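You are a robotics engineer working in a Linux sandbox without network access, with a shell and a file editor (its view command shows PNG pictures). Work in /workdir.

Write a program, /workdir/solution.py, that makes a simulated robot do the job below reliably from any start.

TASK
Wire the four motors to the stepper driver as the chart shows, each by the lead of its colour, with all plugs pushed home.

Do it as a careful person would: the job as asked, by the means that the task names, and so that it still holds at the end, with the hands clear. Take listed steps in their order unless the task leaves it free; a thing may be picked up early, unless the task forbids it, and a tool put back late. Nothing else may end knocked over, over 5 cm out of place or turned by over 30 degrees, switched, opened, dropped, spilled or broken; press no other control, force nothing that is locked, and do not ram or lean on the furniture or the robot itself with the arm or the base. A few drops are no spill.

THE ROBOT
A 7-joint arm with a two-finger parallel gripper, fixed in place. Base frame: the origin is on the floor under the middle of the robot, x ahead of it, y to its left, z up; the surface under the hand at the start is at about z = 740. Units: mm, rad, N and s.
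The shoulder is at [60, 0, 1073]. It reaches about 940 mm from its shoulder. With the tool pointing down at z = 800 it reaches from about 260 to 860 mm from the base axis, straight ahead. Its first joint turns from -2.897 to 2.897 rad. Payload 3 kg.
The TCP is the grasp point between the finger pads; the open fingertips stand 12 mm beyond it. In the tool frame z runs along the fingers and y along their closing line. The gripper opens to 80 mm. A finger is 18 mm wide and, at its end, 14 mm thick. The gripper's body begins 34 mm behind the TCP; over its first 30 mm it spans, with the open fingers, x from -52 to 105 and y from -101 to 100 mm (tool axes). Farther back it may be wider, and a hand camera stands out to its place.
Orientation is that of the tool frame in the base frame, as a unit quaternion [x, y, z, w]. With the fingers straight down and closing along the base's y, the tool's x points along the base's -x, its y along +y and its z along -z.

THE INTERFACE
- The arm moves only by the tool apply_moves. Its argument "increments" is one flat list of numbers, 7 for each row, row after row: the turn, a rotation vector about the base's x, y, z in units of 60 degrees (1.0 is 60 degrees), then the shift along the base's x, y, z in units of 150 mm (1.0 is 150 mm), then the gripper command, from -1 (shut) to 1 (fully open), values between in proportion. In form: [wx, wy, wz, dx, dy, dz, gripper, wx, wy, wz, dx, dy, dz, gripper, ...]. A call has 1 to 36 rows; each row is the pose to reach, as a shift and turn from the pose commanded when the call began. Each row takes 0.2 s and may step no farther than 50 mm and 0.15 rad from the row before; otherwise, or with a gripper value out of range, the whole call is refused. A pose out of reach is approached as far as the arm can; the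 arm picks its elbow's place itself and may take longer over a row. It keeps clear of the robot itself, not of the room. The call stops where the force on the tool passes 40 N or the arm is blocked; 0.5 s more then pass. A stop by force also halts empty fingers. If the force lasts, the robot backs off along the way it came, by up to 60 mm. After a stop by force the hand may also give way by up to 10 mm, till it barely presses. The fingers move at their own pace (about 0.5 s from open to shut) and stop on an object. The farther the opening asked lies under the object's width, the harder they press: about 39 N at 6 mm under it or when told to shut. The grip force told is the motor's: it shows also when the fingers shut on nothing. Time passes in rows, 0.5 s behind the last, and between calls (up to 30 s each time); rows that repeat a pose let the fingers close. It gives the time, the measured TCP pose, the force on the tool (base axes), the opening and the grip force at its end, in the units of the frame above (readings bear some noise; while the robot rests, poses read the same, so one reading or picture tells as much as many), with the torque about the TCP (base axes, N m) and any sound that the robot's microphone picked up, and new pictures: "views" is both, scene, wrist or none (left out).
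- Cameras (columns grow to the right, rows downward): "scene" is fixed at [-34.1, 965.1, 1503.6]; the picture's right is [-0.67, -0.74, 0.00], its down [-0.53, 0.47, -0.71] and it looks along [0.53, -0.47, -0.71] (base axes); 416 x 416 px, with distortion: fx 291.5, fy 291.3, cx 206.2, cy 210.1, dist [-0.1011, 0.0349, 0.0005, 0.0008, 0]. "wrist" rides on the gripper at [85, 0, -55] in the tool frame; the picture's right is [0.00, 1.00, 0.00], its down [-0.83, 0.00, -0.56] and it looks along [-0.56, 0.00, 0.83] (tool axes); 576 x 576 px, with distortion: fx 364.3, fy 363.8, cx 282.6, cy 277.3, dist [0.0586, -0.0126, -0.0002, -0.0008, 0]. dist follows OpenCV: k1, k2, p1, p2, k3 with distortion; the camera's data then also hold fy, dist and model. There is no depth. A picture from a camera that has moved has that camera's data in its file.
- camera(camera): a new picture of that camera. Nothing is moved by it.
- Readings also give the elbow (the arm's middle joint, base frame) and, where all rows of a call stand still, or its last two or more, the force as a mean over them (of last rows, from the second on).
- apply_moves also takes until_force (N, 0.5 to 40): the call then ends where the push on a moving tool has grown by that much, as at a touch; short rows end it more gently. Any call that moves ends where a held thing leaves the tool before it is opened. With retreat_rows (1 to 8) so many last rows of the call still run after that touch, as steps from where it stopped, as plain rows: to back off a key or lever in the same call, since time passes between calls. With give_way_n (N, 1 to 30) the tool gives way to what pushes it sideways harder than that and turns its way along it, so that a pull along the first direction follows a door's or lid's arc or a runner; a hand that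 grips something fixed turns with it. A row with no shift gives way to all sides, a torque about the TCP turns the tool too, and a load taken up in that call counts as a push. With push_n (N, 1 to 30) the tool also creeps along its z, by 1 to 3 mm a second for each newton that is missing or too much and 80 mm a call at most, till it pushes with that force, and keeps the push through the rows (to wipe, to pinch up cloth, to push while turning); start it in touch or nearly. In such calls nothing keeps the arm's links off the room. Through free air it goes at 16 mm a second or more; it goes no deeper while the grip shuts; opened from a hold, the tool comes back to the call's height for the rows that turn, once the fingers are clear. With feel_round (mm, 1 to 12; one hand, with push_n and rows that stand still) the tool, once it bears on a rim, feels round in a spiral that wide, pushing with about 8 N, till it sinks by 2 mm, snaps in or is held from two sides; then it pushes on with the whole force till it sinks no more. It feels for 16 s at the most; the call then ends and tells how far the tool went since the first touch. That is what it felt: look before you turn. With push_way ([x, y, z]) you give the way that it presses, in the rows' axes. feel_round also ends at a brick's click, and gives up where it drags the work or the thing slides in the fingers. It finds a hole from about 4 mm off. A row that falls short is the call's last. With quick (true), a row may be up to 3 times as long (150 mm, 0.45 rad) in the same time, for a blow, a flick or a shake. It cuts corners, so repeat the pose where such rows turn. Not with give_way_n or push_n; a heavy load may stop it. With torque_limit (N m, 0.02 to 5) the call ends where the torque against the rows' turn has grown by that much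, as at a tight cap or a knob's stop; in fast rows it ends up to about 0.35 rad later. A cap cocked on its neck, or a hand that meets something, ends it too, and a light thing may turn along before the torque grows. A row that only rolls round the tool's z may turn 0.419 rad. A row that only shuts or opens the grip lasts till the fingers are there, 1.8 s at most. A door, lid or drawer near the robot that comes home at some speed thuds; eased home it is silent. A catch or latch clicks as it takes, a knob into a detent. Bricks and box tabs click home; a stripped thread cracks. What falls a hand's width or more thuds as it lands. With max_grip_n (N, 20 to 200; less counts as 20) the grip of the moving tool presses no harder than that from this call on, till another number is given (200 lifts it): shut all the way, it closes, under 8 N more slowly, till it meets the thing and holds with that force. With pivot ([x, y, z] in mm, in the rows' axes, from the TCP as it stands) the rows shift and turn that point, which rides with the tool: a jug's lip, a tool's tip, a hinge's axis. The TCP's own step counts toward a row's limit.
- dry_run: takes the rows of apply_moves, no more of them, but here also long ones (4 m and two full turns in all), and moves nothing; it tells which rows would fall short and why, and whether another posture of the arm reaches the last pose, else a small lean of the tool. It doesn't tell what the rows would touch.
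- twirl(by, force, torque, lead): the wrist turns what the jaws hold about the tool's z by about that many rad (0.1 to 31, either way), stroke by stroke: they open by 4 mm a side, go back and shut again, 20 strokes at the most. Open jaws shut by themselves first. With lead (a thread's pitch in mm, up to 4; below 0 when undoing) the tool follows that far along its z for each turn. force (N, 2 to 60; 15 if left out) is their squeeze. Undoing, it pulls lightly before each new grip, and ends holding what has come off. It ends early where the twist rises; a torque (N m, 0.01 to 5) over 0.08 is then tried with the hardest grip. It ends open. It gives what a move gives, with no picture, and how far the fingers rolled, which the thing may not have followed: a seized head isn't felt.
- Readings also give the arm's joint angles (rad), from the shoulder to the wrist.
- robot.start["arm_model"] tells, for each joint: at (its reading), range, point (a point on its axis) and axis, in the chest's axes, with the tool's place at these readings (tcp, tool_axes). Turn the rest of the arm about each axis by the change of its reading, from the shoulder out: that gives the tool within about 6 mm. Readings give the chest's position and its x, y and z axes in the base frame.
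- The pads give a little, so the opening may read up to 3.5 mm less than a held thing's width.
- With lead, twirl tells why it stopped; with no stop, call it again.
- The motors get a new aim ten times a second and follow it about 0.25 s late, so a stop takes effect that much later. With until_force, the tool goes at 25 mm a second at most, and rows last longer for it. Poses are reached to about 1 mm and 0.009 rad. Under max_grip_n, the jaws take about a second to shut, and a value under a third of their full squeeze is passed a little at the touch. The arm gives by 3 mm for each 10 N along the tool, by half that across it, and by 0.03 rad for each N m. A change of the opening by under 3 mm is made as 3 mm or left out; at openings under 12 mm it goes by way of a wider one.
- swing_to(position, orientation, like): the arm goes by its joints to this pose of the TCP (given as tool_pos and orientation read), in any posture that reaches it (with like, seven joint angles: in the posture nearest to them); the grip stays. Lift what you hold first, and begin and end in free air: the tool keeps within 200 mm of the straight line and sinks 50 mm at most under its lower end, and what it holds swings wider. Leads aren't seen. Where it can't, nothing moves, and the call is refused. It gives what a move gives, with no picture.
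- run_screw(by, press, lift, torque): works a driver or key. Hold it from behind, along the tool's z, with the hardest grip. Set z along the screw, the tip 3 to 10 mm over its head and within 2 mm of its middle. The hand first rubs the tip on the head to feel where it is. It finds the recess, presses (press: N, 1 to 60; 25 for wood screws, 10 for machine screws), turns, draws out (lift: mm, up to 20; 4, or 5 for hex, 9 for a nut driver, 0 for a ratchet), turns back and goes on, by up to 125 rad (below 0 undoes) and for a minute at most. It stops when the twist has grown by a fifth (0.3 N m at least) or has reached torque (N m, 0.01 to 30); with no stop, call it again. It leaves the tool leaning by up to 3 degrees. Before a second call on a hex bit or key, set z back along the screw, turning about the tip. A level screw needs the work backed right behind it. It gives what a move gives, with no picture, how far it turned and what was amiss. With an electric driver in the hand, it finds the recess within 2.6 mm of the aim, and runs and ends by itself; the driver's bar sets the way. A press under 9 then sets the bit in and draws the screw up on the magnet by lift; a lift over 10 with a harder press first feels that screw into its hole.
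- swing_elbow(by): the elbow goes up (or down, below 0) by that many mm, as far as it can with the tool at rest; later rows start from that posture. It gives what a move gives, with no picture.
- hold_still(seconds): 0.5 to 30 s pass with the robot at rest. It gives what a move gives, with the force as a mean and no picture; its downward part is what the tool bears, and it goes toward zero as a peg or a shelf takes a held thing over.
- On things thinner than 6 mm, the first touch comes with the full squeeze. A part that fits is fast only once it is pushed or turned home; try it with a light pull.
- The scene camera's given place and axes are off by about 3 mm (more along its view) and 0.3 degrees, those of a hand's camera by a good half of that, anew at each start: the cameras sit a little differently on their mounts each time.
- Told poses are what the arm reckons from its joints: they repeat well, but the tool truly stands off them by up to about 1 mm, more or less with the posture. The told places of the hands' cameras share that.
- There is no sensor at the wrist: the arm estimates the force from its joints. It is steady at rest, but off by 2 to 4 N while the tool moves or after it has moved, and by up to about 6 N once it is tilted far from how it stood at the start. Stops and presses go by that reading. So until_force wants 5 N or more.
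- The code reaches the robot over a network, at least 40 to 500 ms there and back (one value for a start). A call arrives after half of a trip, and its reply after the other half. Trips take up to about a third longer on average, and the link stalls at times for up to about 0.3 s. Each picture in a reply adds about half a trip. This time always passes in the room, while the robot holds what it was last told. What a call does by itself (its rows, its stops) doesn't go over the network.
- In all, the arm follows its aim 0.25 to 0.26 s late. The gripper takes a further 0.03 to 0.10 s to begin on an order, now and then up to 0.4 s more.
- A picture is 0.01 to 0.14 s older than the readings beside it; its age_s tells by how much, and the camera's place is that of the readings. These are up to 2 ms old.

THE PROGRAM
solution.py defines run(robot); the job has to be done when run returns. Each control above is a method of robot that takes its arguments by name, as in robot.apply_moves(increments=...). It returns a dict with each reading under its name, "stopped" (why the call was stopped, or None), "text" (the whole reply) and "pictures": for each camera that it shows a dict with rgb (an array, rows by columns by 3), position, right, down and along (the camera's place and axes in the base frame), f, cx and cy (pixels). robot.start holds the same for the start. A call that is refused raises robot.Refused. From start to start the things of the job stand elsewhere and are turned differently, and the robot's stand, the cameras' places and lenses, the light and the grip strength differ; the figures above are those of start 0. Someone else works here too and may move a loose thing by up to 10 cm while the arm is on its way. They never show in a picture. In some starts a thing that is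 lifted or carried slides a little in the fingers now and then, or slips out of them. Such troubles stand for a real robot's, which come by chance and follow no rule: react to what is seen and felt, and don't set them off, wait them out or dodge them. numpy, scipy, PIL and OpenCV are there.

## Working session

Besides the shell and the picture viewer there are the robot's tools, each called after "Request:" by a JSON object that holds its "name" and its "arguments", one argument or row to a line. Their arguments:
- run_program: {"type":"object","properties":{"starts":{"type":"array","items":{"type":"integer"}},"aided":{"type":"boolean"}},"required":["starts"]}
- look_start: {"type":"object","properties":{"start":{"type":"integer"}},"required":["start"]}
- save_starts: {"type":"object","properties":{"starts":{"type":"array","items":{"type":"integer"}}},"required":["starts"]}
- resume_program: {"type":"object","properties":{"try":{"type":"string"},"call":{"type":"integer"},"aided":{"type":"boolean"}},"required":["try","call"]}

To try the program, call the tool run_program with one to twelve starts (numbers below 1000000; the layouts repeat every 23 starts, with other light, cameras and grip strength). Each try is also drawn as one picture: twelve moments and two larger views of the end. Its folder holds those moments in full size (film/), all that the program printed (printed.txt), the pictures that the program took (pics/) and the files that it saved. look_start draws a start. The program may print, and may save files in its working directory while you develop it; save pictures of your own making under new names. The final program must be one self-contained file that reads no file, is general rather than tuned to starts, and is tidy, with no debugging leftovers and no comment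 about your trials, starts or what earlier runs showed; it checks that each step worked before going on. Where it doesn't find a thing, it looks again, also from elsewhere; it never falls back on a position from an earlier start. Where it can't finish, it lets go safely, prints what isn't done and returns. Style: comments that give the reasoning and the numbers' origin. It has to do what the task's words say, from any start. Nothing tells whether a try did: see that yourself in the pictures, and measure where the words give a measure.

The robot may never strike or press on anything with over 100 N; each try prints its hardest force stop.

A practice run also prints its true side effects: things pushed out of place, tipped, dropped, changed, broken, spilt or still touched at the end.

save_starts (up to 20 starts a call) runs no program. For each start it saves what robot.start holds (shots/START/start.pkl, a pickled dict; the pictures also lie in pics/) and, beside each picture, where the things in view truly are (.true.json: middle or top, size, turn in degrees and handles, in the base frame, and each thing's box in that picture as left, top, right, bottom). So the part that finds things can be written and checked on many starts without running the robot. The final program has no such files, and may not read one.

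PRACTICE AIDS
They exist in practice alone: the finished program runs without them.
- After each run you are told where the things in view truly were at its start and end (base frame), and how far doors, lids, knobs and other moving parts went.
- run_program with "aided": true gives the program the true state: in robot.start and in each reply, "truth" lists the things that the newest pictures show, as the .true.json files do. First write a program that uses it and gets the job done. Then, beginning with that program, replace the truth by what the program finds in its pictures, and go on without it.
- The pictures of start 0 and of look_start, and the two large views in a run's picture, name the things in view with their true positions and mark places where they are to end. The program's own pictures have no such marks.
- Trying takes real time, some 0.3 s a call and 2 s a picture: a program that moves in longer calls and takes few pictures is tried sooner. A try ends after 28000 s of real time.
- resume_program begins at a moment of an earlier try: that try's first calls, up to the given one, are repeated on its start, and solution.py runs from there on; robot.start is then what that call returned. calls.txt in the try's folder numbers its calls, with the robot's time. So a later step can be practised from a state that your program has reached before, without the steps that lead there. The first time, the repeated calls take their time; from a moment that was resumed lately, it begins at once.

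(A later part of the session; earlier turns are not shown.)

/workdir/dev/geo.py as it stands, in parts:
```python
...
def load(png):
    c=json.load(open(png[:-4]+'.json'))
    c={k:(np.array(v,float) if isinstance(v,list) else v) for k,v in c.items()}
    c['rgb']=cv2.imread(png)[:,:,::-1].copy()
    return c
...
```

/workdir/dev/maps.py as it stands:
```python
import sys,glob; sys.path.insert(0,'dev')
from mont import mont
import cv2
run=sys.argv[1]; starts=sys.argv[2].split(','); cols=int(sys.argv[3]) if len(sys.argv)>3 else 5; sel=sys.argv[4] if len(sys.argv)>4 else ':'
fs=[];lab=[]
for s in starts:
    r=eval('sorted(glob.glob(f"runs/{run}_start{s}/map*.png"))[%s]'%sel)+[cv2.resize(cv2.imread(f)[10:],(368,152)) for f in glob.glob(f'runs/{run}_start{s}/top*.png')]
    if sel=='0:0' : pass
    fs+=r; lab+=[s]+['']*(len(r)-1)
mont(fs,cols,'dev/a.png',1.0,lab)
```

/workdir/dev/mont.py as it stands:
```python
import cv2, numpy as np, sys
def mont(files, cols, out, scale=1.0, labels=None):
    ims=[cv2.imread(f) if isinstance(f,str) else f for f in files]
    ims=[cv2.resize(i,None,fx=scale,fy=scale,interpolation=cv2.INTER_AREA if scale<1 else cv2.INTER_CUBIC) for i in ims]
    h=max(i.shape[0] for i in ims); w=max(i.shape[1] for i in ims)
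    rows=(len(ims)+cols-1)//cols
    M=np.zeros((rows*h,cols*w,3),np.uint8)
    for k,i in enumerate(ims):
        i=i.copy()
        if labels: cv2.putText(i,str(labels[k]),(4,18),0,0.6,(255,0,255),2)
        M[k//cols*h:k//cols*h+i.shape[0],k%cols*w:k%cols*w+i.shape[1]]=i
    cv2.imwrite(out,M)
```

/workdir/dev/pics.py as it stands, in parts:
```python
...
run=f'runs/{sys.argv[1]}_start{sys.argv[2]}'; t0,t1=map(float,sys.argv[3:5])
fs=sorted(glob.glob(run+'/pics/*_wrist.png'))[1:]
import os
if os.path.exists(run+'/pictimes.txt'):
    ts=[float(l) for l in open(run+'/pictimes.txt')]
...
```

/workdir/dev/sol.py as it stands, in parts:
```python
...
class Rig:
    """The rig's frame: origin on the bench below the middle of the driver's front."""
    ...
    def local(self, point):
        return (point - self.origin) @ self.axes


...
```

Request:
{"name": "run_program", "arguments": {
  "starts": [1,2,3,4,8,10,11,12,15,18,20,21]
}}

```text
start 1: the program ran to its end; ended at 500 s after 234 calls; force stops 0; side effects: none; picture: runs/012_start1/film.png
truly, at the start (base frame, mm): motor lead middle [365.0, 496.0, 743.0]; lead plug middle [443.0, 605.0, 747.0], turned -75.0 degrees; lead plug middle [461.0, 536.0, 747.0], turned -75.0 degrees; motor lead middle [494.0, 330.0, 743.0]; lead plug middle [577.0, 426.0, 747.0], turned -61.0 degrees; lead plug middle [616.0, 366.0, 747.0], turned -54.0 degrees; motor lead middle [409.0, 294.0, 744.0]; lead plug middle [526.0, 351.0, 747.0], turned -76.0 degrees; lead plug middle [530.0, 290.0, 749.0], turned -75.0 degrees; motor lead middle [251.0, 417.0, 741.0]; lead plug middle [260.0, 544.0, 747.0], turned -20.0 degrees; lead plug middle [327.0, 519.0, 747.0], turned -20.0 degrees
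truly, at the end (base frame, mm): motor lead middle [394.0, 544.0, 755.0]; lead plug middle [368.0, 715.0, 772.0], turned -45.0 degrees; lead plug middle [545.0, 538.0, 772.0], turned -45.0 degrees; motor lead middle [383.0, 529.0, 755.0]; lead plug middle [432.0, 651.0, 772.0], turned -45.0 degrees; lead plug middle [509.0, 573.0, 771.0], turned -45.0 degrees; motor lead middle [553.0, 363.0, 755.0]; lead plug middle [580.0, 502.0, 772.0], turned -45.0 degrees; lead plug middle [693.0, 389.0, 772.0], turned -45.0 degrees; motor lead middle [605.0, 317.0, 756.0]; lead plug middle [615.0, 467.0, 772.0], turned -45.0 degrees; lead plug middle [757.0, 326.0, 772.0], turned -45.0 degrees
All eight plugs are home.

start 2: the program ran to its end; ended at 745 s after 349 calls; force stops 0; side effects: none; picture: runs/012_start2/film.png
truly, at the start (base frame, mm): motor lead middle [380.0, 318.0, 745.0]; lead plug middle [382.0, 446.0, 747.0], turned -17.0 degrees; lead plug middle [450.0, 424.0, 747.0], turned -18.0 degrees; motor lead middle [385.0, 279.0, 744.0]; lead plug middle [479.0, 362.0, 747.0], turned -65.0 degrees; lead plug middle [513.0, 300.0, 747.0], turned -66.0 degrees; motor lead middle [376.0, 136.0, 740.0]; lead plug middle [444.0, 241.0, 747.0], turned -51.0 degrees; lead plug middle [488.0, 195.0, 747.0], turned -46.0 degrees; motor lead middle [157.0, 462.0, 743.0]; lead plug middle [201.0, 581.0, 747.0], turned -37.0 degrees; lead plug middle [259.0, 538.0, 747.0], turned -37.0 degrees
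truly, at the end (base frame, mm): motor lead middle [312.0, 479.0, 754.0]; lead plug middle [296.0, 643.0, 771.0], turned -45.0 degrees; lead plug middle [474.0, 467.0, 772.0], turned -45.0 degrees; motor lead middle [321.0, 465.0, 757.0]; lead plug middle [439.0, 503.0, 772.0], turned -45.0 degrees; lead plug middle [361.0, 580.0, 772.0], turned -45.0 degrees; motor lead middle [482.0, 292.0, 755.0]; lead plug middle [509.0, 432.0, 772.0], turned -45.0 degrees; lead plug middle [623.0, 319.0, 772.0], turned -45.0 degrees; motor lead middle [534.0, 247.0, 756.0]; lead plug middle [545.0, 396.0, 772.0], turned -45.0 degrees; lead plug middle [686.0, 255.0, 772.0], turned -45.0 degrees
All eight plugs are home.

start 3: the program ran to its end; ended at 534 s after 255 calls; force stops 0; side effects: none; picture: runs/012_start3/film.png
truly, at the start (base frame, mm): motor lead middle [443.0, 235.0, 744.0]; lead plug middle [515.0, 341.0, 747.0], turned -51.0 degrees; lead plug middle [561.0, 285.0, 747.0], turned -50.0 degrees; motor lead middle [525.0, 236.0, 743.0]; lead plug middle [605.0, 335.0, 747.0], turned -55.0 degrees; lead plug middle [647.0, 276.0, 747.0], turned -56.0 degrees; motor lead middle [610.0, 59.0, 743.0]; lead plug middle [619.0, 187.0, 747.0], turned -20.0 degrees; lead plug middle [687.0, 162.0, 747.0], turned -20.0 degrees; motor lead middle [338.0, 467.0, 743.0]; lead plug middle [357.0, 594.0, 747.0], turned -25.0 degrees; lead plug middle [423.0, 563.0, 747.0], turned -25.0 degrees
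truly, at the end (base frame, mm): motor lead middle [417.0, 445.0, 756.0]; lead plug middle [403.0, 609.0, 772.0], turned -45.0 degrees; lead plug middle [580.0, 432.0, 772.0], turned -45.0 degrees; motor lead middle [418.0, 424.0, 756.0]; lead plug middle [467.0, 545.0, 772.0], turned -45.0 degrees; lead plug middle [545.0, 467.0, 772.0], turned -45.0 degrees; motor lead middle [589.0, 257.0, 755.0]; lead plug middle [615.0, 396.0, 772.0], turned -45.0 degrees; lead plug middle [729.0, 283.0, 772.0], turned -45.0 degrees; motor lead middle [641.0, 211.0, 756.0]; lead plug middle [651.0, 361.0, 772.0], turned -45.0 degrees; lead plug middle [792.0, 219.0, 772.0], turned -45.0 degrees
All eight plugs are home.

start 4: the program ran to its end; ended at 554 s after 247 calls; force stops 0; side effects: none; picture: runs/012_start4/film.png
truly, at the start (base frame, mm): motor lead middle [349.0, 304.0, 743.0]; lead plug middle [361.0, 432.0, 747.0], turned -22.0 degrees; lead plug middle [428.0, 405.0, 747.0], turned -22.0 degrees; motor lead middle [481.0, 179.0, 743.0]; lead plug middle [475.0, 306.0, 747.0], turned -14.0 degrees; lead plug middle [545.0, 289.0, 747.0], turned -14.0 degrees; motor lead middle [548.0, 92.0, 743.0]; lead plug middle [634.0, 186.0, 747.0], turned -59.0 degrees; lead plug middle [671.0, 124.0, 747.0], turned -59.0 degrees; motor lead middle [313.0, 459.0, 743.0]; lead plug middle [372.0, 570.0, 747.0], turned -42.0 degrees; lead plug middle [426.0, 522.0, 747.0], turned -42.0 degrees
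truly, at the end (base frame, mm): motor lead middle [345.0, 445.0, 757.0]; lead plug middle [332.0, 608.0, 773.0], turned -45.0 degrees; lead plug middle [509.0, 432.0, 772.0], turned -46.0 degrees; motor lead middle [350.0, 420.0, 757.0]; lead plug middle [396.0, 545.0, 772.0], turned -45.0 degrees; lead plug middle [474.0, 467.0, 772.0], turned -45.0 degrees; motor lead middle [518.0, 257.0, 755.0]; lead plug middle [545.0, 396.0, 772.0], turned -45.0 degrees; lead plug middle [658.0, 283.0, 772.0], turned -45.0 degrees; motor lead middle [567.0, 213.0, 757.0]; lead plug middle [580.0, 361.0, 772.0], turned -45.0 degrees; lead plug middle [721.0, 219.0, 773.0], turned -45.0 degrees
All eight plugs are home.

start 8: the program ran to its end; ended at 472 s after 222 calls; force stops 0; side effects: none; picture: runs/012_start8/film.png
truly, at the start (base frame, mm): motor lead middle [290.0, 485.0, 743.0]; lead plug middle [398.0, 548.0, 747.0], turned -82.0 degrees; lead plug middle [422.0, 473.0, 747.0], turned -78.0 degrees; motor lead middle [537.0, 273.0, 743.0]; lead plug middle [527.0, 400.0, 747.0], turned -12.0 degrees; lead plug middle [597.0, 386.0, 747.0], turned -12.0 degrees; motor lead middle [594.0, 220.0, 745.0]; lead plug middle [700.0, 292.0, 747.0], turned -72.0 degrees; lead plug middle [721.0, 224.0, 747.0], turned -72.0 degrees; motor lead middle [204.0, 505.0, 744.0]; lead plug middle [303.0, 586.0, 747.0], turned -70.0 degrees; lead plug middle [333.0, 516.0, 747.0], turned -68.0 degrees
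truly, at the end (base frame, mm): motor lead middle [346.0, 516.0, 756.0]; lead plug middle [332.0, 679.0, 772.0], turned -45.0 degrees; lead plug middle [509.0, 502.0, 772.0], turned -45.0 degrees; motor lead middle [348.0, 494.0, 756.0]; lead plug middle [396.0, 616.0, 772.0], turned -45.0 degrees; lead plug middle [474.0, 538.0, 772.0], turned -45.0 degrees; motor lead middle [518.0, 327.0, 756.0]; lead plug middle [545.0, 467.0, 772.0], turned -45.0 degrees; lead plug middle [658.0, 354.0, 772.0], turned -45.0 degrees; motor lead middle [570.0, 282.0, 757.0]; lead plug middle [580.0, 432.0, 772.0], turned -45.0 degrees; lead plug middle [722.0, 290.0, 772.0], turned -45.0 degrees
All eight plugs are home.

start 10: the program did not end by itself; ended at 14043 s after 5824 calls; force stops 0; side effects: none; picture: runs/012_start10/film.png
truly, at the start (base frame, mm): motor lead middle [247.0, 420.0, 743.0]; lead plug middle [329.0, 518.0, 747.0], turned -56.0 degrees; lead plug middle [369.0, 458.0, 747.0], turned -56.0 degrees; motor lead middle [358.0, 367.0, 743.0]; lead plug middle [437.0, 467.0, 747.0], turned -55.0 degrees; lead plug middle [479.0, 408.0, 747.0], turned -54.0 degrees; motor lead middle [314.0, 230.0, 742.0]; lead plug middle [371.0, 344.0, 747.0], turned -43.0 degrees; lead plug middle [425.0, 294.0, 747.0], turned -43.0 degrees; motor lead middle [107.0, 564.0, 743.0]; lead plug middle [208.0, 643.0, 747.0], turned -68.0 degrees; lead plug middle [235.0, 576.0, 747.0], turned -68.0 degrees
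truly, at the end (base frame, mm): motor lead middle [240.0, 551.0, 756.0]; lead plug middle [226.0, 714.0, 772.0], turned -44.0 degrees; lead plug middle [403.0, 538.0, 772.0], turned -45.0 degrees; motor lead middle [242.0, 529.0, 756.0]; lead plug middle [290.0, 651.0, 772.0], turned -45.0 degrees; lead plug middle [368.0, 573.0, 772.0], turned -45.0 degrees; motor lead middle [412.0, 363.0, 755.0]; lead plug middle [439.0, 503.0, 772.0], turned -45.0 degrees; lead plug middle [552.0, 389.0, 772.0], turned -45.0 degrees; motor lead middle [463.0, 317.0, 756.0]; lead plug middle [474.0, 467.0, 772.0], turned -45.0 degrees; lead plug middle [616.0, 326.0, 772.0], turned -45.0 degrees

start 11: the program did not end by itself; ended at 14555 s after 6478 calls; force stops 0; side effects: none; picture: runs/012_start11/film.png
truly, at the start (base frame, mm): motor lead middle [293.0, 299.0, 743.0]; lead plug middle [372.0, 401.0, 747.0], turned -57.0 degrees; lead plug middle [435.0, 293.0, 747.0], turned -80.0 degrees; motor lead middle [412.0, 288.0, 744.0]; lead plug middle [431.0, 407.0, 747.0], turned -34.0 degrees; lead plug middle [521.0, 376.0, 747.0], turned -38.0 degrees; motor lead middle [436.0, 130.0, 743.0]; lead plug middle [470.0, 253.0, 747.0], turned -32.0 degrees; lead plug middle [531.0, 215.0, 747.0], turned -32.0 degrees; motor lead middle [68.0, 470.0, 742.0]; lead plug middle [163.0, 555.0, 747.0], turned -65.0 degrees; lead plug middle [194.0, 490.0, 747.0], turned -64.0 degrees; dice pack middle [757.0, 148.0, 749.0], turned -41.0 degrees
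truly, at the end (base frame, mm): motor lead middle [278.0, 254.0, 742.0]; lead plug middle [360.0, 348.0, 747.0], turned -58.0 degrees; lead plug middle [401.0, 293.0, 747.0], turned -53.0 degrees; motor lead middle [278.0, 494.0, 754.0]; lead plug middle [326.0, 615.0, 772.0], turned -45.0 degrees; lead plug middle [403.0, 538.0, 772.0], turned -45.0 degrees; motor lead middle [445.0, 329.0, 759.0]; lead plug middle [474.0, 467.0, 772.0], turned -45.0 degrees; lead plug middle [587.0, 354.0, 772.0], turned -45.0 degrees; motor lead middle [498.0, 282.0, 757.0]; lead plug middle [510.0, 432.0, 772.0], turned -45.0 degrees; lead plug middle [651.0, 290.0, 772.0], turned -46.0 degrees

start 12: the program ran to its end; ended at 849 s after 361 calls; force stops 0; side effects: none; picture: runs/012_start12/film.png
truly, at the start (base frame, mm): motor lead middle [303.0, 493.0, 744.0]; lead plug middle [367.0, 603.0, 747.0], turned -48.0 degrees; lead plug middle [415.0, 550.0, 747.0], turned -48.0 degrees; motor lead middle [364.0, 406.0, 743.0]; lead plug middle [457.0, 494.0, 747.0], turned -63.0 degrees; lead plug middle [490.0, 429.0, 747.0], turned -63.0 degrees; motor lead middle [413.0, 319.0, 743.0]; lead plug middle [521.0, 386.0, 747.0], turned -75.0 degrees; lead plug middle [540.0, 316.0, 747.0], turned -75.0 degrees; motor lead middle [184.0, 483.0, 741.0]; lead plug middle [252.0, 591.0, 747.0], turned -48.0 degrees; lead plug middle [300.0, 537.0, 747.0], turned -48.0 degrees
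truly, at the end (base frame, mm): motor lead middle [303.0, 641.0, 764.0]; lead plug middle [297.0, 785.0, 772.0], turned 136.0 degrees; lead plug middle [474.0, 609.0, 772.0], turned 135.0 degrees; motor lead middle [326.0, 588.0, 753.0]; lead plug middle [361.0, 720.0, 772.0], turned -41.0 degrees; lead plug middle [439.0, 644.0, 772.0], turned -45.0 degrees; motor lead middle [489.0, 428.0, 755.0]; lead plug middle [509.0, 573.0, 772.0], turned -45.0 degrees; lead plug middle [623.0, 460.0, 772.0], turned -45.0 degrees; motor lead middle [548.0, 403.0, 759.0]; lead plug middle [685.0, 396.0, 772.0], turned -48.0 degrees; lead plug middle [545.0, 537.0, 772.0], turned -44.0 degrees
All eight plugs are home.

start 15: the program ran to its end; ended at 1317 s after 485 calls; force stops 0; side effects: none; picture: runs/012_start15/film.png
truly, at the start (base frame, mm): motor lead middle [400.0, 338.0, 743.0]; lead plug middle [465.0, 448.0, 747.0], turned -47.0 degrees; lead plug middle [514.0, 396.0, 747.0], turned -47.0 degrees; motor lead middle [525.0, 215.0, 744.0]; lead plug middle [546.0, 338.0, 747.0], turned -25.0 degrees; lead plug middle [602.0, 317.0, 747.0], turned -24.0 degrees; motor lead middle [586.0, 207.0, 744.0]; lead plug middle [715.0, 251.0, 747.0], turned -82.0 degrees; lead plug middle [701.0, 173.0, 747.0], turned -86.0 degrees; motor lead middle [285.0, 417.0, 743.0]; lead plug middle [322.0, 539.0, 747.0], turned -33.0 degrees; lead plug middle [383.0, 499.0, 747.0], turned -33.0 degrees
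truly, at the end (base frame, mm): motor lead middle [381.0, 481.0, 755.0]; lead plug middle [368.0, 644.0, 772.0], turned -45.0 degrees; lead plug middle [544.0, 467.0, 772.0], turned -45.0 degrees; motor lead middle [379.0, 464.0, 756.0]; lead plug middle [431.0, 580.0, 772.0], turned -45.0 degrees; lead plug middle [509.0, 503.0, 772.0], turned -45.0 degrees; motor lead middle [553.0, 293.0, 753.0]; lead plug middle [580.0, 432.0, 772.0], turned -45.0 degrees; lead plug middle [693.0, 319.0, 772.0], turned -45.0 degrees; motor lead middle [605.0, 246.0, 755.0]; lead plug middle [616.0, 396.0, 772.0], turned -45.0 degrees; lead plug middle [757.0, 255.0, 772.0], turned -45.0 degrees
Not done: no plug is home in motor X, motor Y.

start 18: the program ran to its end; ended at 1581 s after 589 calls; force stops 0; side effects: none; picture: runs/012_start18/film.png
truly, at the start (base frame, mm): motor lead middle [258.0, 508.0, 743.0]; lead plug middle [355.0, 592.0, 747.0], turned -66.0 degrees; lead plug middle [385.0, 526.0, 747.0], turned -66.0 degrees; motor lead middle [504.0, 275.0, 744.0]; lead plug middle [530.0, 412.0, 747.0], turned -22.0 degrees; lead plug middle [589.0, 355.0, 747.0], turned -21.0 degrees; motor lead middle [446.0, 228.0, 744.0]; lead plug middle [539.0, 318.0, 747.0], turned -61.0 degrees; lead plug middle [567.0, 256.0, 747.0], turned -59.0 degrees; motor lead middle [204.0, 494.0, 745.0]; lead plug middle [196.0, 623.0, 747.0], turned -12.0 degrees; lead plug middle [267.0, 605.0, 747.0], turned -14.0 degrees
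truly, at the end (base frame, mm): motor lead middle [310.0, 552.0, 756.0]; lead plug middle [297.0, 715.0, 772.0], turned -45.0 degrees; lead plug middle [474.0, 538.0, 772.0], turned -45.0 degrees; motor lead middle [312.0, 530.0, 756.0]; lead plug middle [361.0, 651.0, 772.0], turned -45.0 degrees; lead plug middle [438.0, 573.0, 772.0], turned -45.0 degrees; motor lead middle [483.0, 363.0, 759.0]; lead plug middle [623.0, 389.0, 772.0], turned 135.0 degrees; lead plug middle [509.0, 502.0, 772.0], turned 135.0 degrees; motor lead middle [534.0, 318.0, 756.0]; lead plug middle [545.0, 467.0, 772.0], turned -45.0 degrees; lead plug middle [686.0, 325.0, 772.0], turned -45.0 degrees; dice pack middle [792.0, 184.0, 749.0], turned -41.0 degrees; badge tin middle [849.0, 240.0, 748.0], turned -55.0 degrees
Not done: no plug is home in motor X, motor Y, driver Y.

start 20: the program ran to its end; ended at 659 s after 283 calls; force stops 0; side effects: none; picture: runs/012_start20/film.png
truly, at the start (base frame, mm): motor lead middle [435.0, 467.0, 744.0]; lead plug middle [415.0, 594.0, 747.0], turned -6.0 degrees; lead plug middle [481.0, 584.0, 747.0], turned -5.0 degrees; motor lead middle [476.0, 381.0, 744.0]; lead plug middle [567.0, 469.0, 747.0], turned -62.0 degrees; lead plug middle [602.0, 405.0, 747.0], turned -61.0 degrees; motor lead middle [521.0, 174.0, 743.0]; lead plug middle [548.0, 299.0, 747.0], turned -29.0 degrees; lead plug middle [611.0, 264.0, 747.0], turned -29.0 degrees; motor lead middle [274.0, 549.0, 743.0]; lead plug middle [304.0, 673.0, 747.0], turned -30.0 degrees; lead plug middle [366.0, 637.0, 747.0], turned -30.0 degrees
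truly, at the end (base frame, mm): motor lead middle [346.0, 615.0, 756.0]; lead plug middle [333.0, 750.0, 772.0], turned -45.0 degrees; lead plug middle [509.0, 573.0, 772.0], turned -46.0 degrees; motor lead middle [355.0, 569.0, 755.0]; lead plug middle [396.0, 686.0, 772.0], turned -45.0 degrees; lead plug middle [474.0, 609.0, 772.0], turned -45.0 degrees; motor lead middle [518.0, 398.0, 755.0]; lead plug middle [545.0, 538.0, 772.0], turned -45.0 degrees; lead plug middle [658.0, 424.0, 772.0], turned -45.0 degrees; motor lead middle [569.0, 353.0, 756.0]; lead plug middle [580.0, 502.0, 772.0], turned -45.0 degrees; lead plug middle [722.0, 361.0, 772.0], turned -45.0 degrees
All eight plugs are home.

start 21: the program ran to its end; ended at 662 s after 290 calls; force stops 0; side effects: none; picture: runs/012_start21/film.png
truly, at the start (base frame, mm): motor lead middle [435.0, 397.0, 743.0]; lead plug middle [455.0, 522.0, 747.0], turned -22.0 degrees; lead plug middle [520.0, 493.0, 747.0], turned -29.0 degrees; motor lead middle [532.0, 329.0, 743.0]; lead plug middle [610.0, 429.0, 747.0], turned -55.0 degrees; lead plug middle [652.0, 372.0, 747.0], turned -53.0 degrees; motor lead middle [602.0, 244.0, 743.0]; lead plug middle [686.0, 339.0, 747.0], turned -58.0 degrees; lead plug middle [725.0, 278.0, 747.0], turned -58.0 degrees; motor lead middle [231.0, 567.0, 743.0]; lead plug middle [317.0, 661.0, 747.0], turned -59.0 degrees; lead plug middle [354.0, 600.0, 747.0], turned -59.0 degrees
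truly, at the end (base frame, mm): motor lead middle [381.0, 551.0, 755.0]; lead plug middle [368.0, 715.0, 772.0], turned -45.0 degrees; lead plug middle [544.0, 538.0, 771.0], turned -46.0 degrees; motor lead middle [383.0, 529.0, 756.0]; lead plug middle [431.0, 651.0, 772.0], turned -45.0 degrees; lead plug middle [509.0, 573.0, 772.0], turned -45.0 degrees; motor lead middle [553.0, 363.0, 755.0]; lead plug middle [580.0, 502.0, 772.0], turned -45.0 degrees; lead plug middle [693.0, 389.0, 772.0], turned -45.0 degrees; motor lead middle [605.0, 317.0, 756.0]; lead plug middle [616.0, 467.0, 772.0], turned -45.0 degrees; lead plug middle [757.0, 326.0, 772.0], turned -45.0 degrees
All eight plugs are home.
```

```bash
cd /workdir; du -sh runs/012_start1{0,1}; df -h . | tail -1; cat > dev/brief.py <<'E'
import sys,re
run=sys.argv[1]
for s in sys.argv[2].split(','):
    out=[]
    for l in open(f'runs/{run}_start{s}/log.txt'):
        w=l.split()
        if float(w[0])>float(sys.argv[3] if len(sys.argv)>3 else 1500): break
        if w[1]=='PARK': out.append('%.0f:P%s%s'%(float(w[0]),w[2][0],w[3]))
        elif w[1]=='LIFT': out.append('%.0f:LIFT%s'%(float(w[0]),w[2][0]))
        elif w[1]=='CONNECT': out.append('%.0f:%s%s>%s%s'%(float(w[0]),w[2][0],w[3],w[4],'H' if 'hoist' in l else ''))
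        elif w[1] in('SLID','ASIDE','LOST','DESCENT'): out.append(w[1])
        elif w[1]=='RESEAT': out.append('%.0f:RESEAT%s'%(float(w[0]),w[2]))
        elif w[1]=='grasp' and (w[2]=='None' or float(w[2][1:])>4): out.append('(%s)'%w[2].strip('['))
        elif w[1]=='measured' and float(w[-2])<0.6: out.append('m'+w[-2])
        elif w[1]=='seated' and not -1.3<float(w[3])<1.3: out.append('seat!'+w[3])
        elif w[1]=='advance' and 'force' in l and 'snap' not in l: out.append('jam'+w[3])
        elif w[1]=='close' and not -1.3<float(w[4])<1.3: out.append('c%s=%s'%(w[3],w[4]))
    print(s,' '.join(out))
E
python dev/brief.py 012 1,2,3,4,8,10,11,12,15,18,20,21 900
```

```text
2.6G	runs/012_start10
3.0G	runs/012_start11
/dev/vda        252G  9.0G   73G  12% /
1 32:Py0 64:Py1 96:r0>0 137:r0>3 177:Pb1 208:Pb0 239:g0>1 278:g0>2 316:b0>4 356:b0>6 396:y0>5H 455:y0>7
2 31:Pg1 62:Pg0 94:Py1 126:r0>0 LOST 154:r0>0 192:Pg1 221:Pg0 (5.04) 251:r0>3 290:g0>1 328:g0>2 367:b0>4 405:b0>6 443:y0>5H 501:y0>7 seat!-1.32 c7=-2.35 c6=-2.15 c5=-1.60 c4=-1.70 c1=inf c0=inf 559:Pg0 598:g0>1 c2=inf 646:g0>2 (8.00) 668:g0>2 (10.0) LOST LOST 697:g0>2 (5.20) c0=1.82
3 30:Py0 64:Py1 98:r0>0 138:r0>3 SLID ASIDE 175:r0>3 215:g0>1 252:g0>2 (5.00) ASIDE 286:g0>2 (6.00) ASIDE 317:g0>2 356:b0>4 393:b0>6 432:y0>5H 491:y0>7
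4 32:Py0 68:Py1 (12.0) 96:Py1 (12.2) 131:r0>0 173:r0>3 214:g0>1 254:g0>2 294:b0>4 334:b0>6 jam9.72 376:y0>5H c0=1.30 442:y0>7 c0=inf 503:r0>0
8 32:Py0 65:Py1 98:r0>0 139:r0>3 178:g0>1 218:g0>2 (6.00) ASIDE 249:g0>2 286:b0>4 325:b0>6 seat!-1.48 366:y0>5H 426:y0>7
10 30:Py0 63:Py1 96:Py1 128:r0>0 167:r0>3 206:Pb1 235:Pb0 264:g0>1 302:g0>2 (6.00) ASIDE 333:g0>2 371:b0>4 408:b0>6 447:y0>5H c0=inf 729:y0>7 c2=inf c1=inf c0=inf c1=inf c0=inf c1=inf c0=inf c1=inf c0=inf c1=inf c0=inf
11 31:LIFTg 84:Py0 99:Py1 116:Py0 m0.30 130:Py0 147:Py0 m0.35 160:Py0 177:Py0 m0.26 190:Py0 (4.50) 206:r0>0 ASIDE 244:r0>0 ASIDE 283:r0>0 ASIDE 322:r0>0 ASIDE 361:r0>0 ASIDE 401:r0>0 ASIDE 440:r0>0 ASIDE 479:r0>0 ASIDE 518:r0>0 ASIDE 558:r0>0 LOST LOST 582:r0>0 ASIDE 621:r0>0 ASIDE 661:r0>0 ASIDE 700:r0>0 ASIDE 739:g0>1H 802:g0>2 839:b0>4 877:b0>6
12 32:Py0 68:LIFTr 127:LIFTr 186:LIFTr 244:Py1 276:Py1 308:r0>0 352:Py0 (8.50) 388:Py1 421:r0>3 463:g0>1 505:g0>2 546:b0>4 588:b0>6 631:y1>5 (5.42) 675:y0>7 (7.98) 697:y0>7 (9.50) c3=inf c0=inf 751:r0>0 799:r0>3
15 32:Py0 66:Py1 101:r0>0 143:r0>3 seat!1.61 185:g0>1 226:g0>2 (6.00) ASIDE 259:LIFTb (6.00) LOST 290:LIFTb (5.00) 345:g0>2 388:b0>4 430:b0>6 471:y0>5H seat!-2.30 c0=inf c1=-2.54 c1=inf 563:Pg0 m0.00 589:Pg0 m0.00 615:Pg0 m0.00 640:Pg0 m0.00 667:Pg0 m0.00 694:Pg0 m0.00 719:Pg0 m0.00 745:Pg0 m0.00
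18 34:Py0 71:Py1 107:Py1 143:Py1 179:Py1 214:Py1 249:r0>0 293:r0>3 334:Pb1 367:Pb0 (5.38) 402:g0>1 447:Pb1 (14.8) 488:g0>2 (6.00) ASIDE 522:g0>2 jam8.21 565:b0>4 607:b0>6 651:y0>5H seat!-1.41 c0=inf c1=inf 726:Pg0 m0.29 755:Pg0 m0.44 781:Pg0 m0.26 808:Pg0 m0.26 837:Pg0 m0.29 868:Pg0 (12.8) 899:Pg0
20 34:Py0 70:Py1 107:Py1 142:r0>0 187:r0>3 229:g0>1 (6.00) ASIDE 264:g0>1 SLID ASIDE 304:g0>1 326:g1>2 368:g0>1 396:g0>1 417:g0>1 460:b0>4 501:b0>6 544:y0>5H 609:y0>7
21 34:Py0 70:Py1 105:Py1 140:r0>0 184:Py1 217:r0>3 (5.00) ASIDE 252:r0>3 294:g0>1 337:g0>2 380:b0>4 422:b0>6 SLID ASIDE 465:b0>6 SLID ASIDE 505:b0>6 547:y0>5H 612:y0>7
```

```bash
cd /workdir && for s in 10 11; do python - <<E
import glob,os
for f in glob.glob('runs/012_start$s/pics/*'):
    if int(os.path.basename(f).split('_')[0])>450: os.remove(f)
for f in sorted(glob.glob('runs/012_start$s/map*.png')):
    if int(os.path.basename(f)[3:-4])>26: os.remove(f)
E
done; grep "close look" runs/012_start10/log.txt | sed -n '1,14p' | tr '\n' ';'; echo; grep "close look" runs/012_start15/log.txt | head -14| tr '\n' ';'; echo; grep -A12 "CONNECT red" runs/012_start11/log.txt | sed -n 1,13p | cut -c1-200; sed -n '/ 447\./,/ 730\./p' runs/012_start10/log.txt | cut -c1-150 | head -24
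cat > dev/pt.py <<'E'
"""pt.py out cols scale run_start:t[,t..] ... : wrist pictures nearest to times (by calls.txt)"""
import sys,glob,re,os; sys.path.insert(0,'dev')
from mont import mont
import numpy as np
fs=[];lab=[]
for a in sys.argv[4:]:
    r,ts=a.split(':'); run='runs/'+r.replace('_','_start')
    F=sorted(glob.glob(run+'/pics/*_wrist.png'),key=lambda f:int(os.path.basename(f).split('_')[0]))[1:]
    T=np.array([float(l) for l in open(run+'/pictimes.txt')])[:len(F)]
    for t in ts.split(','):
        ks=[int(np.argmin(abs(T-float(t))))] if '-' not in t else np.flatnonzero((T>=float(t.split('-')[0]))&(T<=float(t.split('-')[1])))
        for k in ks: fs.append(F[k]); lab.append('%s %.0f %s'%(r,T[k],os.path.basename(F[k])[:3]))
mont(fs,int(sys.argv[2]),sys.argv[1],float(sys.argv[3]),lab)
E
wc -l runs/012_start15/pictimes.txt; ls runs/012_start15/pics/*wrist.png | wc -l
```

```text
 507.2   close look 0 inf 0.00; 764.2   close look 7 -0.53 1.00; 764.2   close look 6 -0.46 1.00; 766.2   close look 5 -0.11 1.00; 766.2   close look 4 -0.14 1.00; 767.2   close look 3 -0.35 1.00; 767.2   close look 2 inf 0.46; 768.3   close look 1 inf 0.00; 768.3   close look 0 inf 0.00; 778.0   close look 1 -0.25 0.97; 779.1   close look 2 -0.12 0.81; 791.4   close look 7 -0.58 1.00; 791.4   close look 6 -0.52 0.95; 794.5   close look 5 -0.30 1.00;
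 534.8   close look 0 inf 0.10; 536.0   close look 1 -2.54 0.54; 556.6   close look 1 inf 0.44;1307.0   close look 7 -2.39 1.00;1307.0   close look 6 -2.91 0.97;1309.3   close look 5 -2.48 1.00;1309.3   close look 4 -3.12 1.00;1311.0   close look 3 -2.55 1.00;1311.0   close look 2 -3.19 1.00;1312.3   close look 1 inf 0.00;1312.3   close look 0 inf 0.00;
 205.5 CONNECT red 0 0 
 211.3   measured [-1.94 -131 6.28] -12.3 rise -2.43 roll 0.01 score 1.00 1
 211.3   grasp [0.00 back 3.50 tip 2 open 30 twist 0.00 True]
 215.5   hover [0.48 -0.16 0.03] 1.00
 219.9   shut 14.0 39.7 [-0.18 -0.21 0.19]
 219.9   hold [0.40 -0.08 0.32] -0.01 0.83 118
 223.7   hold [1.15 -0.46 -0.51] -0.29 0.91 118
 223.7   mouth None
 227.8   advance 7.50 94.0 [-0.92 -0.07 -0.40]  None
 230.6   ASIDE [65.0 -170] 0
 243.7 scan 3 [inf inf inf inf inf inf inf inf] [] [[r 64 -169 -12] [r 108 -173 -12] [g 290 -90 0] [g 353 -81 18] [b 174 -166 11] [b 243 -148 11] [y -191 -194 -18]]
 243.7 CONNECT red 0 0 
 249.8   measured [65.3 -168 6.07] -14.4 rise -2.63 roll -0.03 score 1.00 1
344 runs/012_start15/pictimes.txt
350
```

```bash
cd /workdir && sed -n '105,125p' runs/012_start11/calls.txt | cut -c1-260; python - <<'E'
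import glob,json,pickle,sys,os; sys.path.insert(0,'dev')
from sol import *
for s,rng in ((11,range(28,125)),):
    run=f'runs/012_start{s}'; o,y,m,w=pickle.load(open(run+'/keep.pkl','rb'))['cal']; rig=Rig(o,y); print(o)
    for f in sorted(glob.glob(run+'/pics/*wrist.json')):
        n=int(os.path.basename(f).split('_')[0])
        if n in rng: print(n,np.round(rig.local(np.array(json.load(open(f))['position']))).astype(int),end=' ')
E
```

```text
105 239.9 s apply_moves
106 242.4 s apply_moves
107 243.7 s apply_moves
108 248.0 s apply_moves
109 249.8 s apply_moves
110 252.2 s apply_moves
111 253.4 s apply_moves
112 256.2 s apply_moves
113 257.8 s apply_moves
114 259.1 s apply_moves
115 261.3 s apply_moves
116 262.1 s apply_moves
117 263.4 s apply_moves
118 264.4 s apply_moves
119 265.4 s apply_moves
120 266.4 s apply_moves
121 268.1 s apply_moves
122 269.1 s apply_moves
123 270.1 s apply_moves
124 271.1 s apply_moves
125 273.5 s apply_moves
[463.53357092 490.14427599 740.18765644]
43 [ 229 -171  330] 45 [   0 -170  330] 46 [  -2 -170  330] 47 [-110 -237  232] 49 [-111 -236  231] 51 [-118 -240  224] 52 [-118 -240  224] 54 [   0 -170  330] 55 [ 230 -171  330] 56 [-143 -265  189] 58 [-143 -265  189] 60 [-146 -266  187] 61 [-146 -266  187] 62 [   1 -170  330] 64 [ 230 -170  330] 65 [-104 -224  223] 67 [-104 -225  223] 68 [-104 -225  223] 69 [   0 -170  330] 70 [ 230 -171  330] 72 [-142 -264  189] 73 [-142 -264  189] 76 [-145 -265  185] 77 [-145 -265  185] 78 [   0 -171  330] 79 [ 230 -171  329] 81 [-106 -225  221] 82 [-106 -225  221] 83 [-106 -225  221] 85 [   0 -170  330] 86 [ 231 -171  330] 87 [-139 -262  192] 89 [-139 -262  191] 91 [-143 -263  188] 92 [-143 -263  187] 93 [   0 -171  329] 94 [ 229 -171  331] 96 [-103 -224  222] 97 [-103 -224  222] 98 [-103 -224  222] 99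 [   0 -171  330] 101 [ 230 -171  330] 102 [-141 -263  190] 103 [-142 -262  190] 106 [-146 -263  186] 107 [-146 -263  186] 108 [   1 -171  330] 109 [ 230 -171  330] 110 [  29 -205  180] 112 [ -58 -186  180] 114 [ -22 -227   99] 116 [ -23 -227   53] 120 [-116 -206   99] 
```

```bash
cd /workdir && python dev/maps.py 012 11,12 6 0:11
```

```text
(no output)
```

View /workdir/dev/a.png

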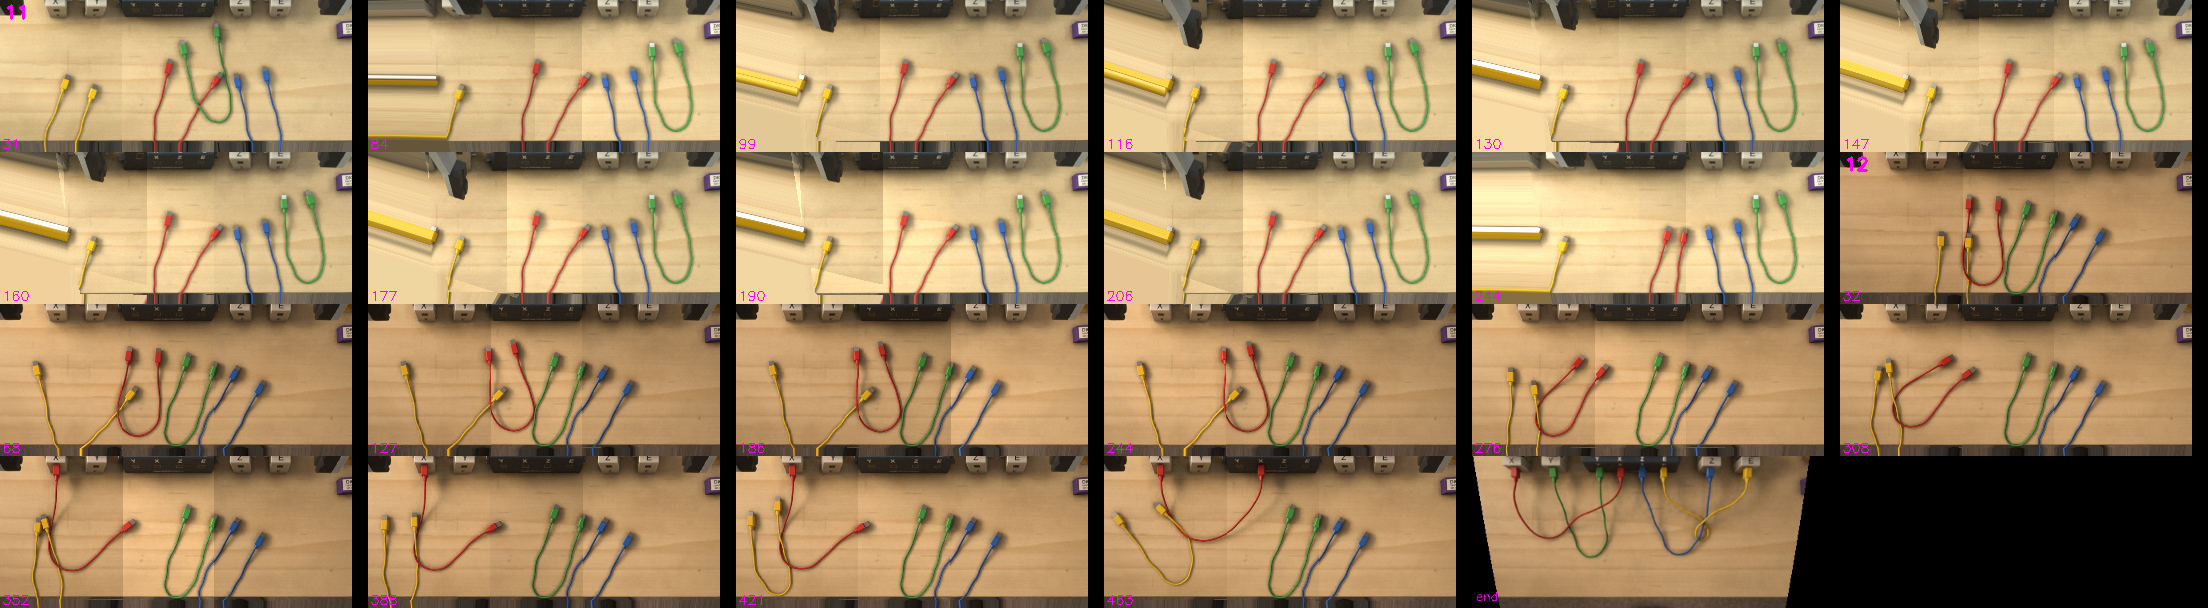

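```bash
cd /workdir && ls shots | head -3; python - <<'E'
import pickle,glob
d=pickle.load(open(glob.glob('shots/*/start.pkl')[0],'rb'))
print(d.keys()); m=d['arm_model']; print(type(m)); print(m)
E
ls runs/012_start11/film | head -20; grep -h " over " runs/011*/log.txt | cut -c1-120; python - <<'E'
import sys,glob; sys.path.insert(0,'/workdir/dev')
from mont import mont
mont(sorted(glob.glob('/workdir/runs/012_start11/film/*'))[:2]+sorted(glob.glob('/workdir/runs/012_start15/film/*'))[5:8:2],4,'/workdir/dev/a.png',0.7)
E
```

```text
0
1
10
dict_keys(['stopped', 'text', 't', 'tool_pos', 'orientation', 'force', 'moment', 'grip_width', 'grip_force', 'joint angles', 'elbow', 'chest position', 'chest axes', 'pictures', 'arm_model'])
<class 'dict'>
{'at': [1.02887, -0.06388, 0.00157, 2.13576, -0.00087, 1.06989, 1.0294], 'range': [[-2.86234, 2.86234], [-1.72788, 1.72788], [-2.86234, 2.86234], [0.10472, 3.03687], [-2.86234, 2.86234], [-0.57596, 3.12414], [-3.64774, 2.07694]], 'point': [[60.0, 0.0, 0.0], [60.0, 0.0, 0.0], [49.6, -17.3, 315.4], [92.0, 53.3, 320.6], [285.6, 376.1, 208.5], [285.6, 376.1, 208.5], [330.9, 451.5, 101.5]], 'axis': [[0.0, 0.0, 1.0], [-0.8567, 0.5158, 0.0], [-0.0329, -0.0547, 0.998], [-0.8575, 0.5145, -0.0001], [0.4513, 0.7521, -0.4803], [-0.8577, 0.5141, -0.0009], [0.0007, -0.0005, -1.0]], 'slides': [False, False, False, False, False, False, False], 'tcp': [331.0, 451.5, 1.5], 'tool_axes': [[-1.0, -0.0015, -0.0007], [-0.0015, 1.0, -0.0005], [0.0007, -0.0005, -1.0]]}
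00_0s.png
01_177s.png
02_818s.png
03_1529s.png
04_2566s.png
05_3502s.png
06_5295s.png
07_7214s.png
08_8862s.png
09_10342s.png
10_12700s.png
11_14555s.png
  53.6 over [326 -137 499] 164 14.4 None [0.30 0.79 -0.48 0.44 0.45 2.15 -2.72]
 117.3 over [204 -134 500] 170 14.4 None [0.81 0.38 -0.57 1.15 0.13 1.87 -3.48]
 178.7 over [292 -144 500] 167 14.4 None [2.80 -0.83 -1.74 0.85 -0.89 2.14 -3.13]
  56.6 over [262 -111 499] 163 13.9 None [-0.05 0.89 0.96 0.45 -0.54 1.90 -1.28]
 122.0 over [181 -137 499] 170 14.1 None [0.14 0.85 0.79 0.39 -0.52 2.18 -2.67]
 185.2 over [184 -136 500] 166 14.1 None [0.22 0.77 0.35 0.45 -0.14 2.12 -2.61]
  58.8 over [344 -135 499] 170 14.3 None [0.91 0.53 -0.91 1.04 0.32 1.92 -3.63]
 143.0 over [203 -134 501] 170 13.5 None [2.69 -0.79 -1.47 1.29 -0.73 2.04 -2.73]
  53.4 over [341 -134 500] 165 14.4 None [2.53 -0.81 -1.56 1.12 -0.83 2.09 -3.03]
 111.9 over [204 -134 500] 170 14.4 None [2.60 -1.17 -1.05 1.41 -1.07 2.29 -2.60]
 182.3 over [293 -144 500] 168 14.4 None [2.44 -0.93 -1.30 1.31 -0.93 2.14 -2.88]
```

View /workdir/dev/a.png

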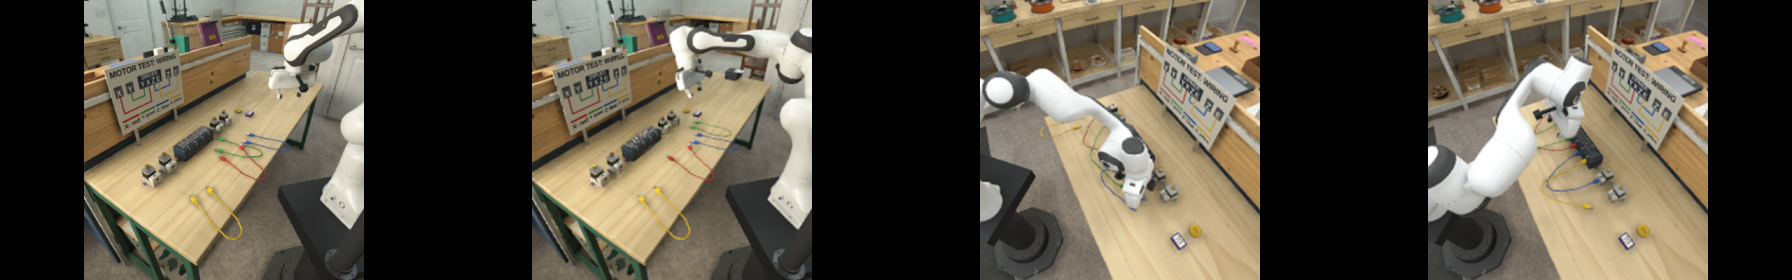

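```bash
cd /workdir && python - <<'E'
import sys,glob; sys.path.insert(0,'dev')
from mont import mont
fs=[];lab=[]
for s,ks in ((18,[0,2,3,5,6,8,9,10,11,12,13,14]),(20,[0,2,3,4,5,6,7,8,9,10,11,12]),(2,[0,3,4,5,7,8]),(15,[4,5,6,7,8,9]),(3,[0,2,5,6,7,8]),(4,[0,1,2,3,9,11])):
    fs+=['runs/012_start%d/map%02d.png'%(s,k+1) for k in ks]; lab+=[s]+['']*(len(ks)-1)
mont(fs,6,'dev/a.png',0.9,lab)
E
grep -h "PARK" runs/012_start18/log.txt | head -6;  sed -n '/ 30[0-9]\.. CONNECT/,/ 46[0-9]\.. CONNECT/p' runs/012_start20/log.txt | grep -v -e scan -e hover -e mouth| cut -c1-130 | head -40
```

```text
  33.5 PARK yellow 0 [[-336 -160] [-274 -160]]
  70.7 PARK yellow 1 [[-336 -160] [-274 -160]]
 107.1 PARK yellow 1 [[-336 -160] [-274 -160]]
 142.9 PARK yellow 1 [[-336 -160] [-274 -160]]
 178.6 PARK yellow 1 [[-336 -160] [-274 -160]]
 213.9 PARK yellow 1 [[-336 -160] [-274 -160]]
 304.3 CONNECT green 0 1 
 311.6   measured [-178 -78.7 9.51] 20.5 rise -5.50 roll -11.4 score 0.86 1
 311.6   grasp [0.00 back 3.50 tip 4.51 open 30 twist 0.00 True]
 325.8 CONNECT green 1 2 
 333.0   measured [27.6 -136 6.86] -54.8 rise -1.09 roll 1.52 score 1.00 1
 333.0   grasp [0.00 back 3.50 tip 2 open 30 twist 0.00 True]
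 342.2   shut 14.3 27.1 [0.01 0.06 -0.41]
 342.2   hold [0.73 -0.55 0.19] -0.32 0.79 112
 347.8   hold [0.01 -0.23 -0.17] 1.71 0.93 111
 351.4   advance 7.50 8.56 [-0.29 -4.10 2.50]  None
 354.0   advance -5 -1.20 [2.78 -16.6 4.96] snap None
 358.7   seated 2 -0.36 1.00
 368.1 CONNECT green 0 1 
 376.0   measured [-173 -74.7 8.16] 17.7 rise -5.62 roll -11.5 score 0.89 1
 376.0   grasp [0.00 back 3.50 tip 3.16 open 30 twist 0.00 True]
 385.3   shut 18.4 26.8 [-0.33 -0.35 0.01]
 395.9 CONNECT green 0 1 
 403.8   measured [-173 -70.0 8.34] 13.5 rise -4.57 roll -11.6 score 0.88 1
 403.8   grasp [1.00 back 3.50 tip 6 open 30 twist 0.00 True]
 417.1 CONNECT green 0 1 
 425.0   measured [-173 -70.0 8.02] 13.4 rise -4.64 roll -12.1 score 0.89 1
 425.0   grasp [2.00 back 2.10 tip 3.02 open 26 twist -11.5 True]
 434.6   shut 14.3 26.7 [-0.15 -0.33 0.27]
 434.6   hold [-0.17 -0.56 0.97] -1.63 0.88 110
 439.0   hold [0.27 -0.08 -0.07] -1.32 0.91 110
 442.9   advance 7.50 8.02 [-0.43 -4.67 2.70]  None
 445.5   advance -5 -1.06 [0.37 -16.0 5.14] snap None
 450.6   seated 1 -0.77 1.00
 459.5 CONNECT blue 0 4 
 466.0   measured [197 -179 6.44] 16.1 rise -1.26 roll -0.31 score 0.85 1
 466.0   grasp [0.00 back 3.50 tip 2 open 30 twist 0.00 True]
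 475.0   shut 14.3 26.5 [-0.15 0.49 0.29]
 475.0   hold [0.25 -1.01 1.05] 0.28 0.84 111
 481.0   hold [0.26 0.63 0.22] 0.37 0.95 111
 484.6   advance 7.50 9.23 [-1.85 -4.66 -0.30]  None
 487.2   advance -5 -0.97 [-1.76 -12.0 2.36] snap None
 492.1   seated 4 0.02 1.00
 501.3 CONNECT blue 0 6 
 509.6   measured [262 -152 6.53] -65.8 rise -1.98 roll -2.23 score 0.73 1
 509.6   grasp [0.00 back 3.50 tip 2 open 30 twist 0.00 True]
```

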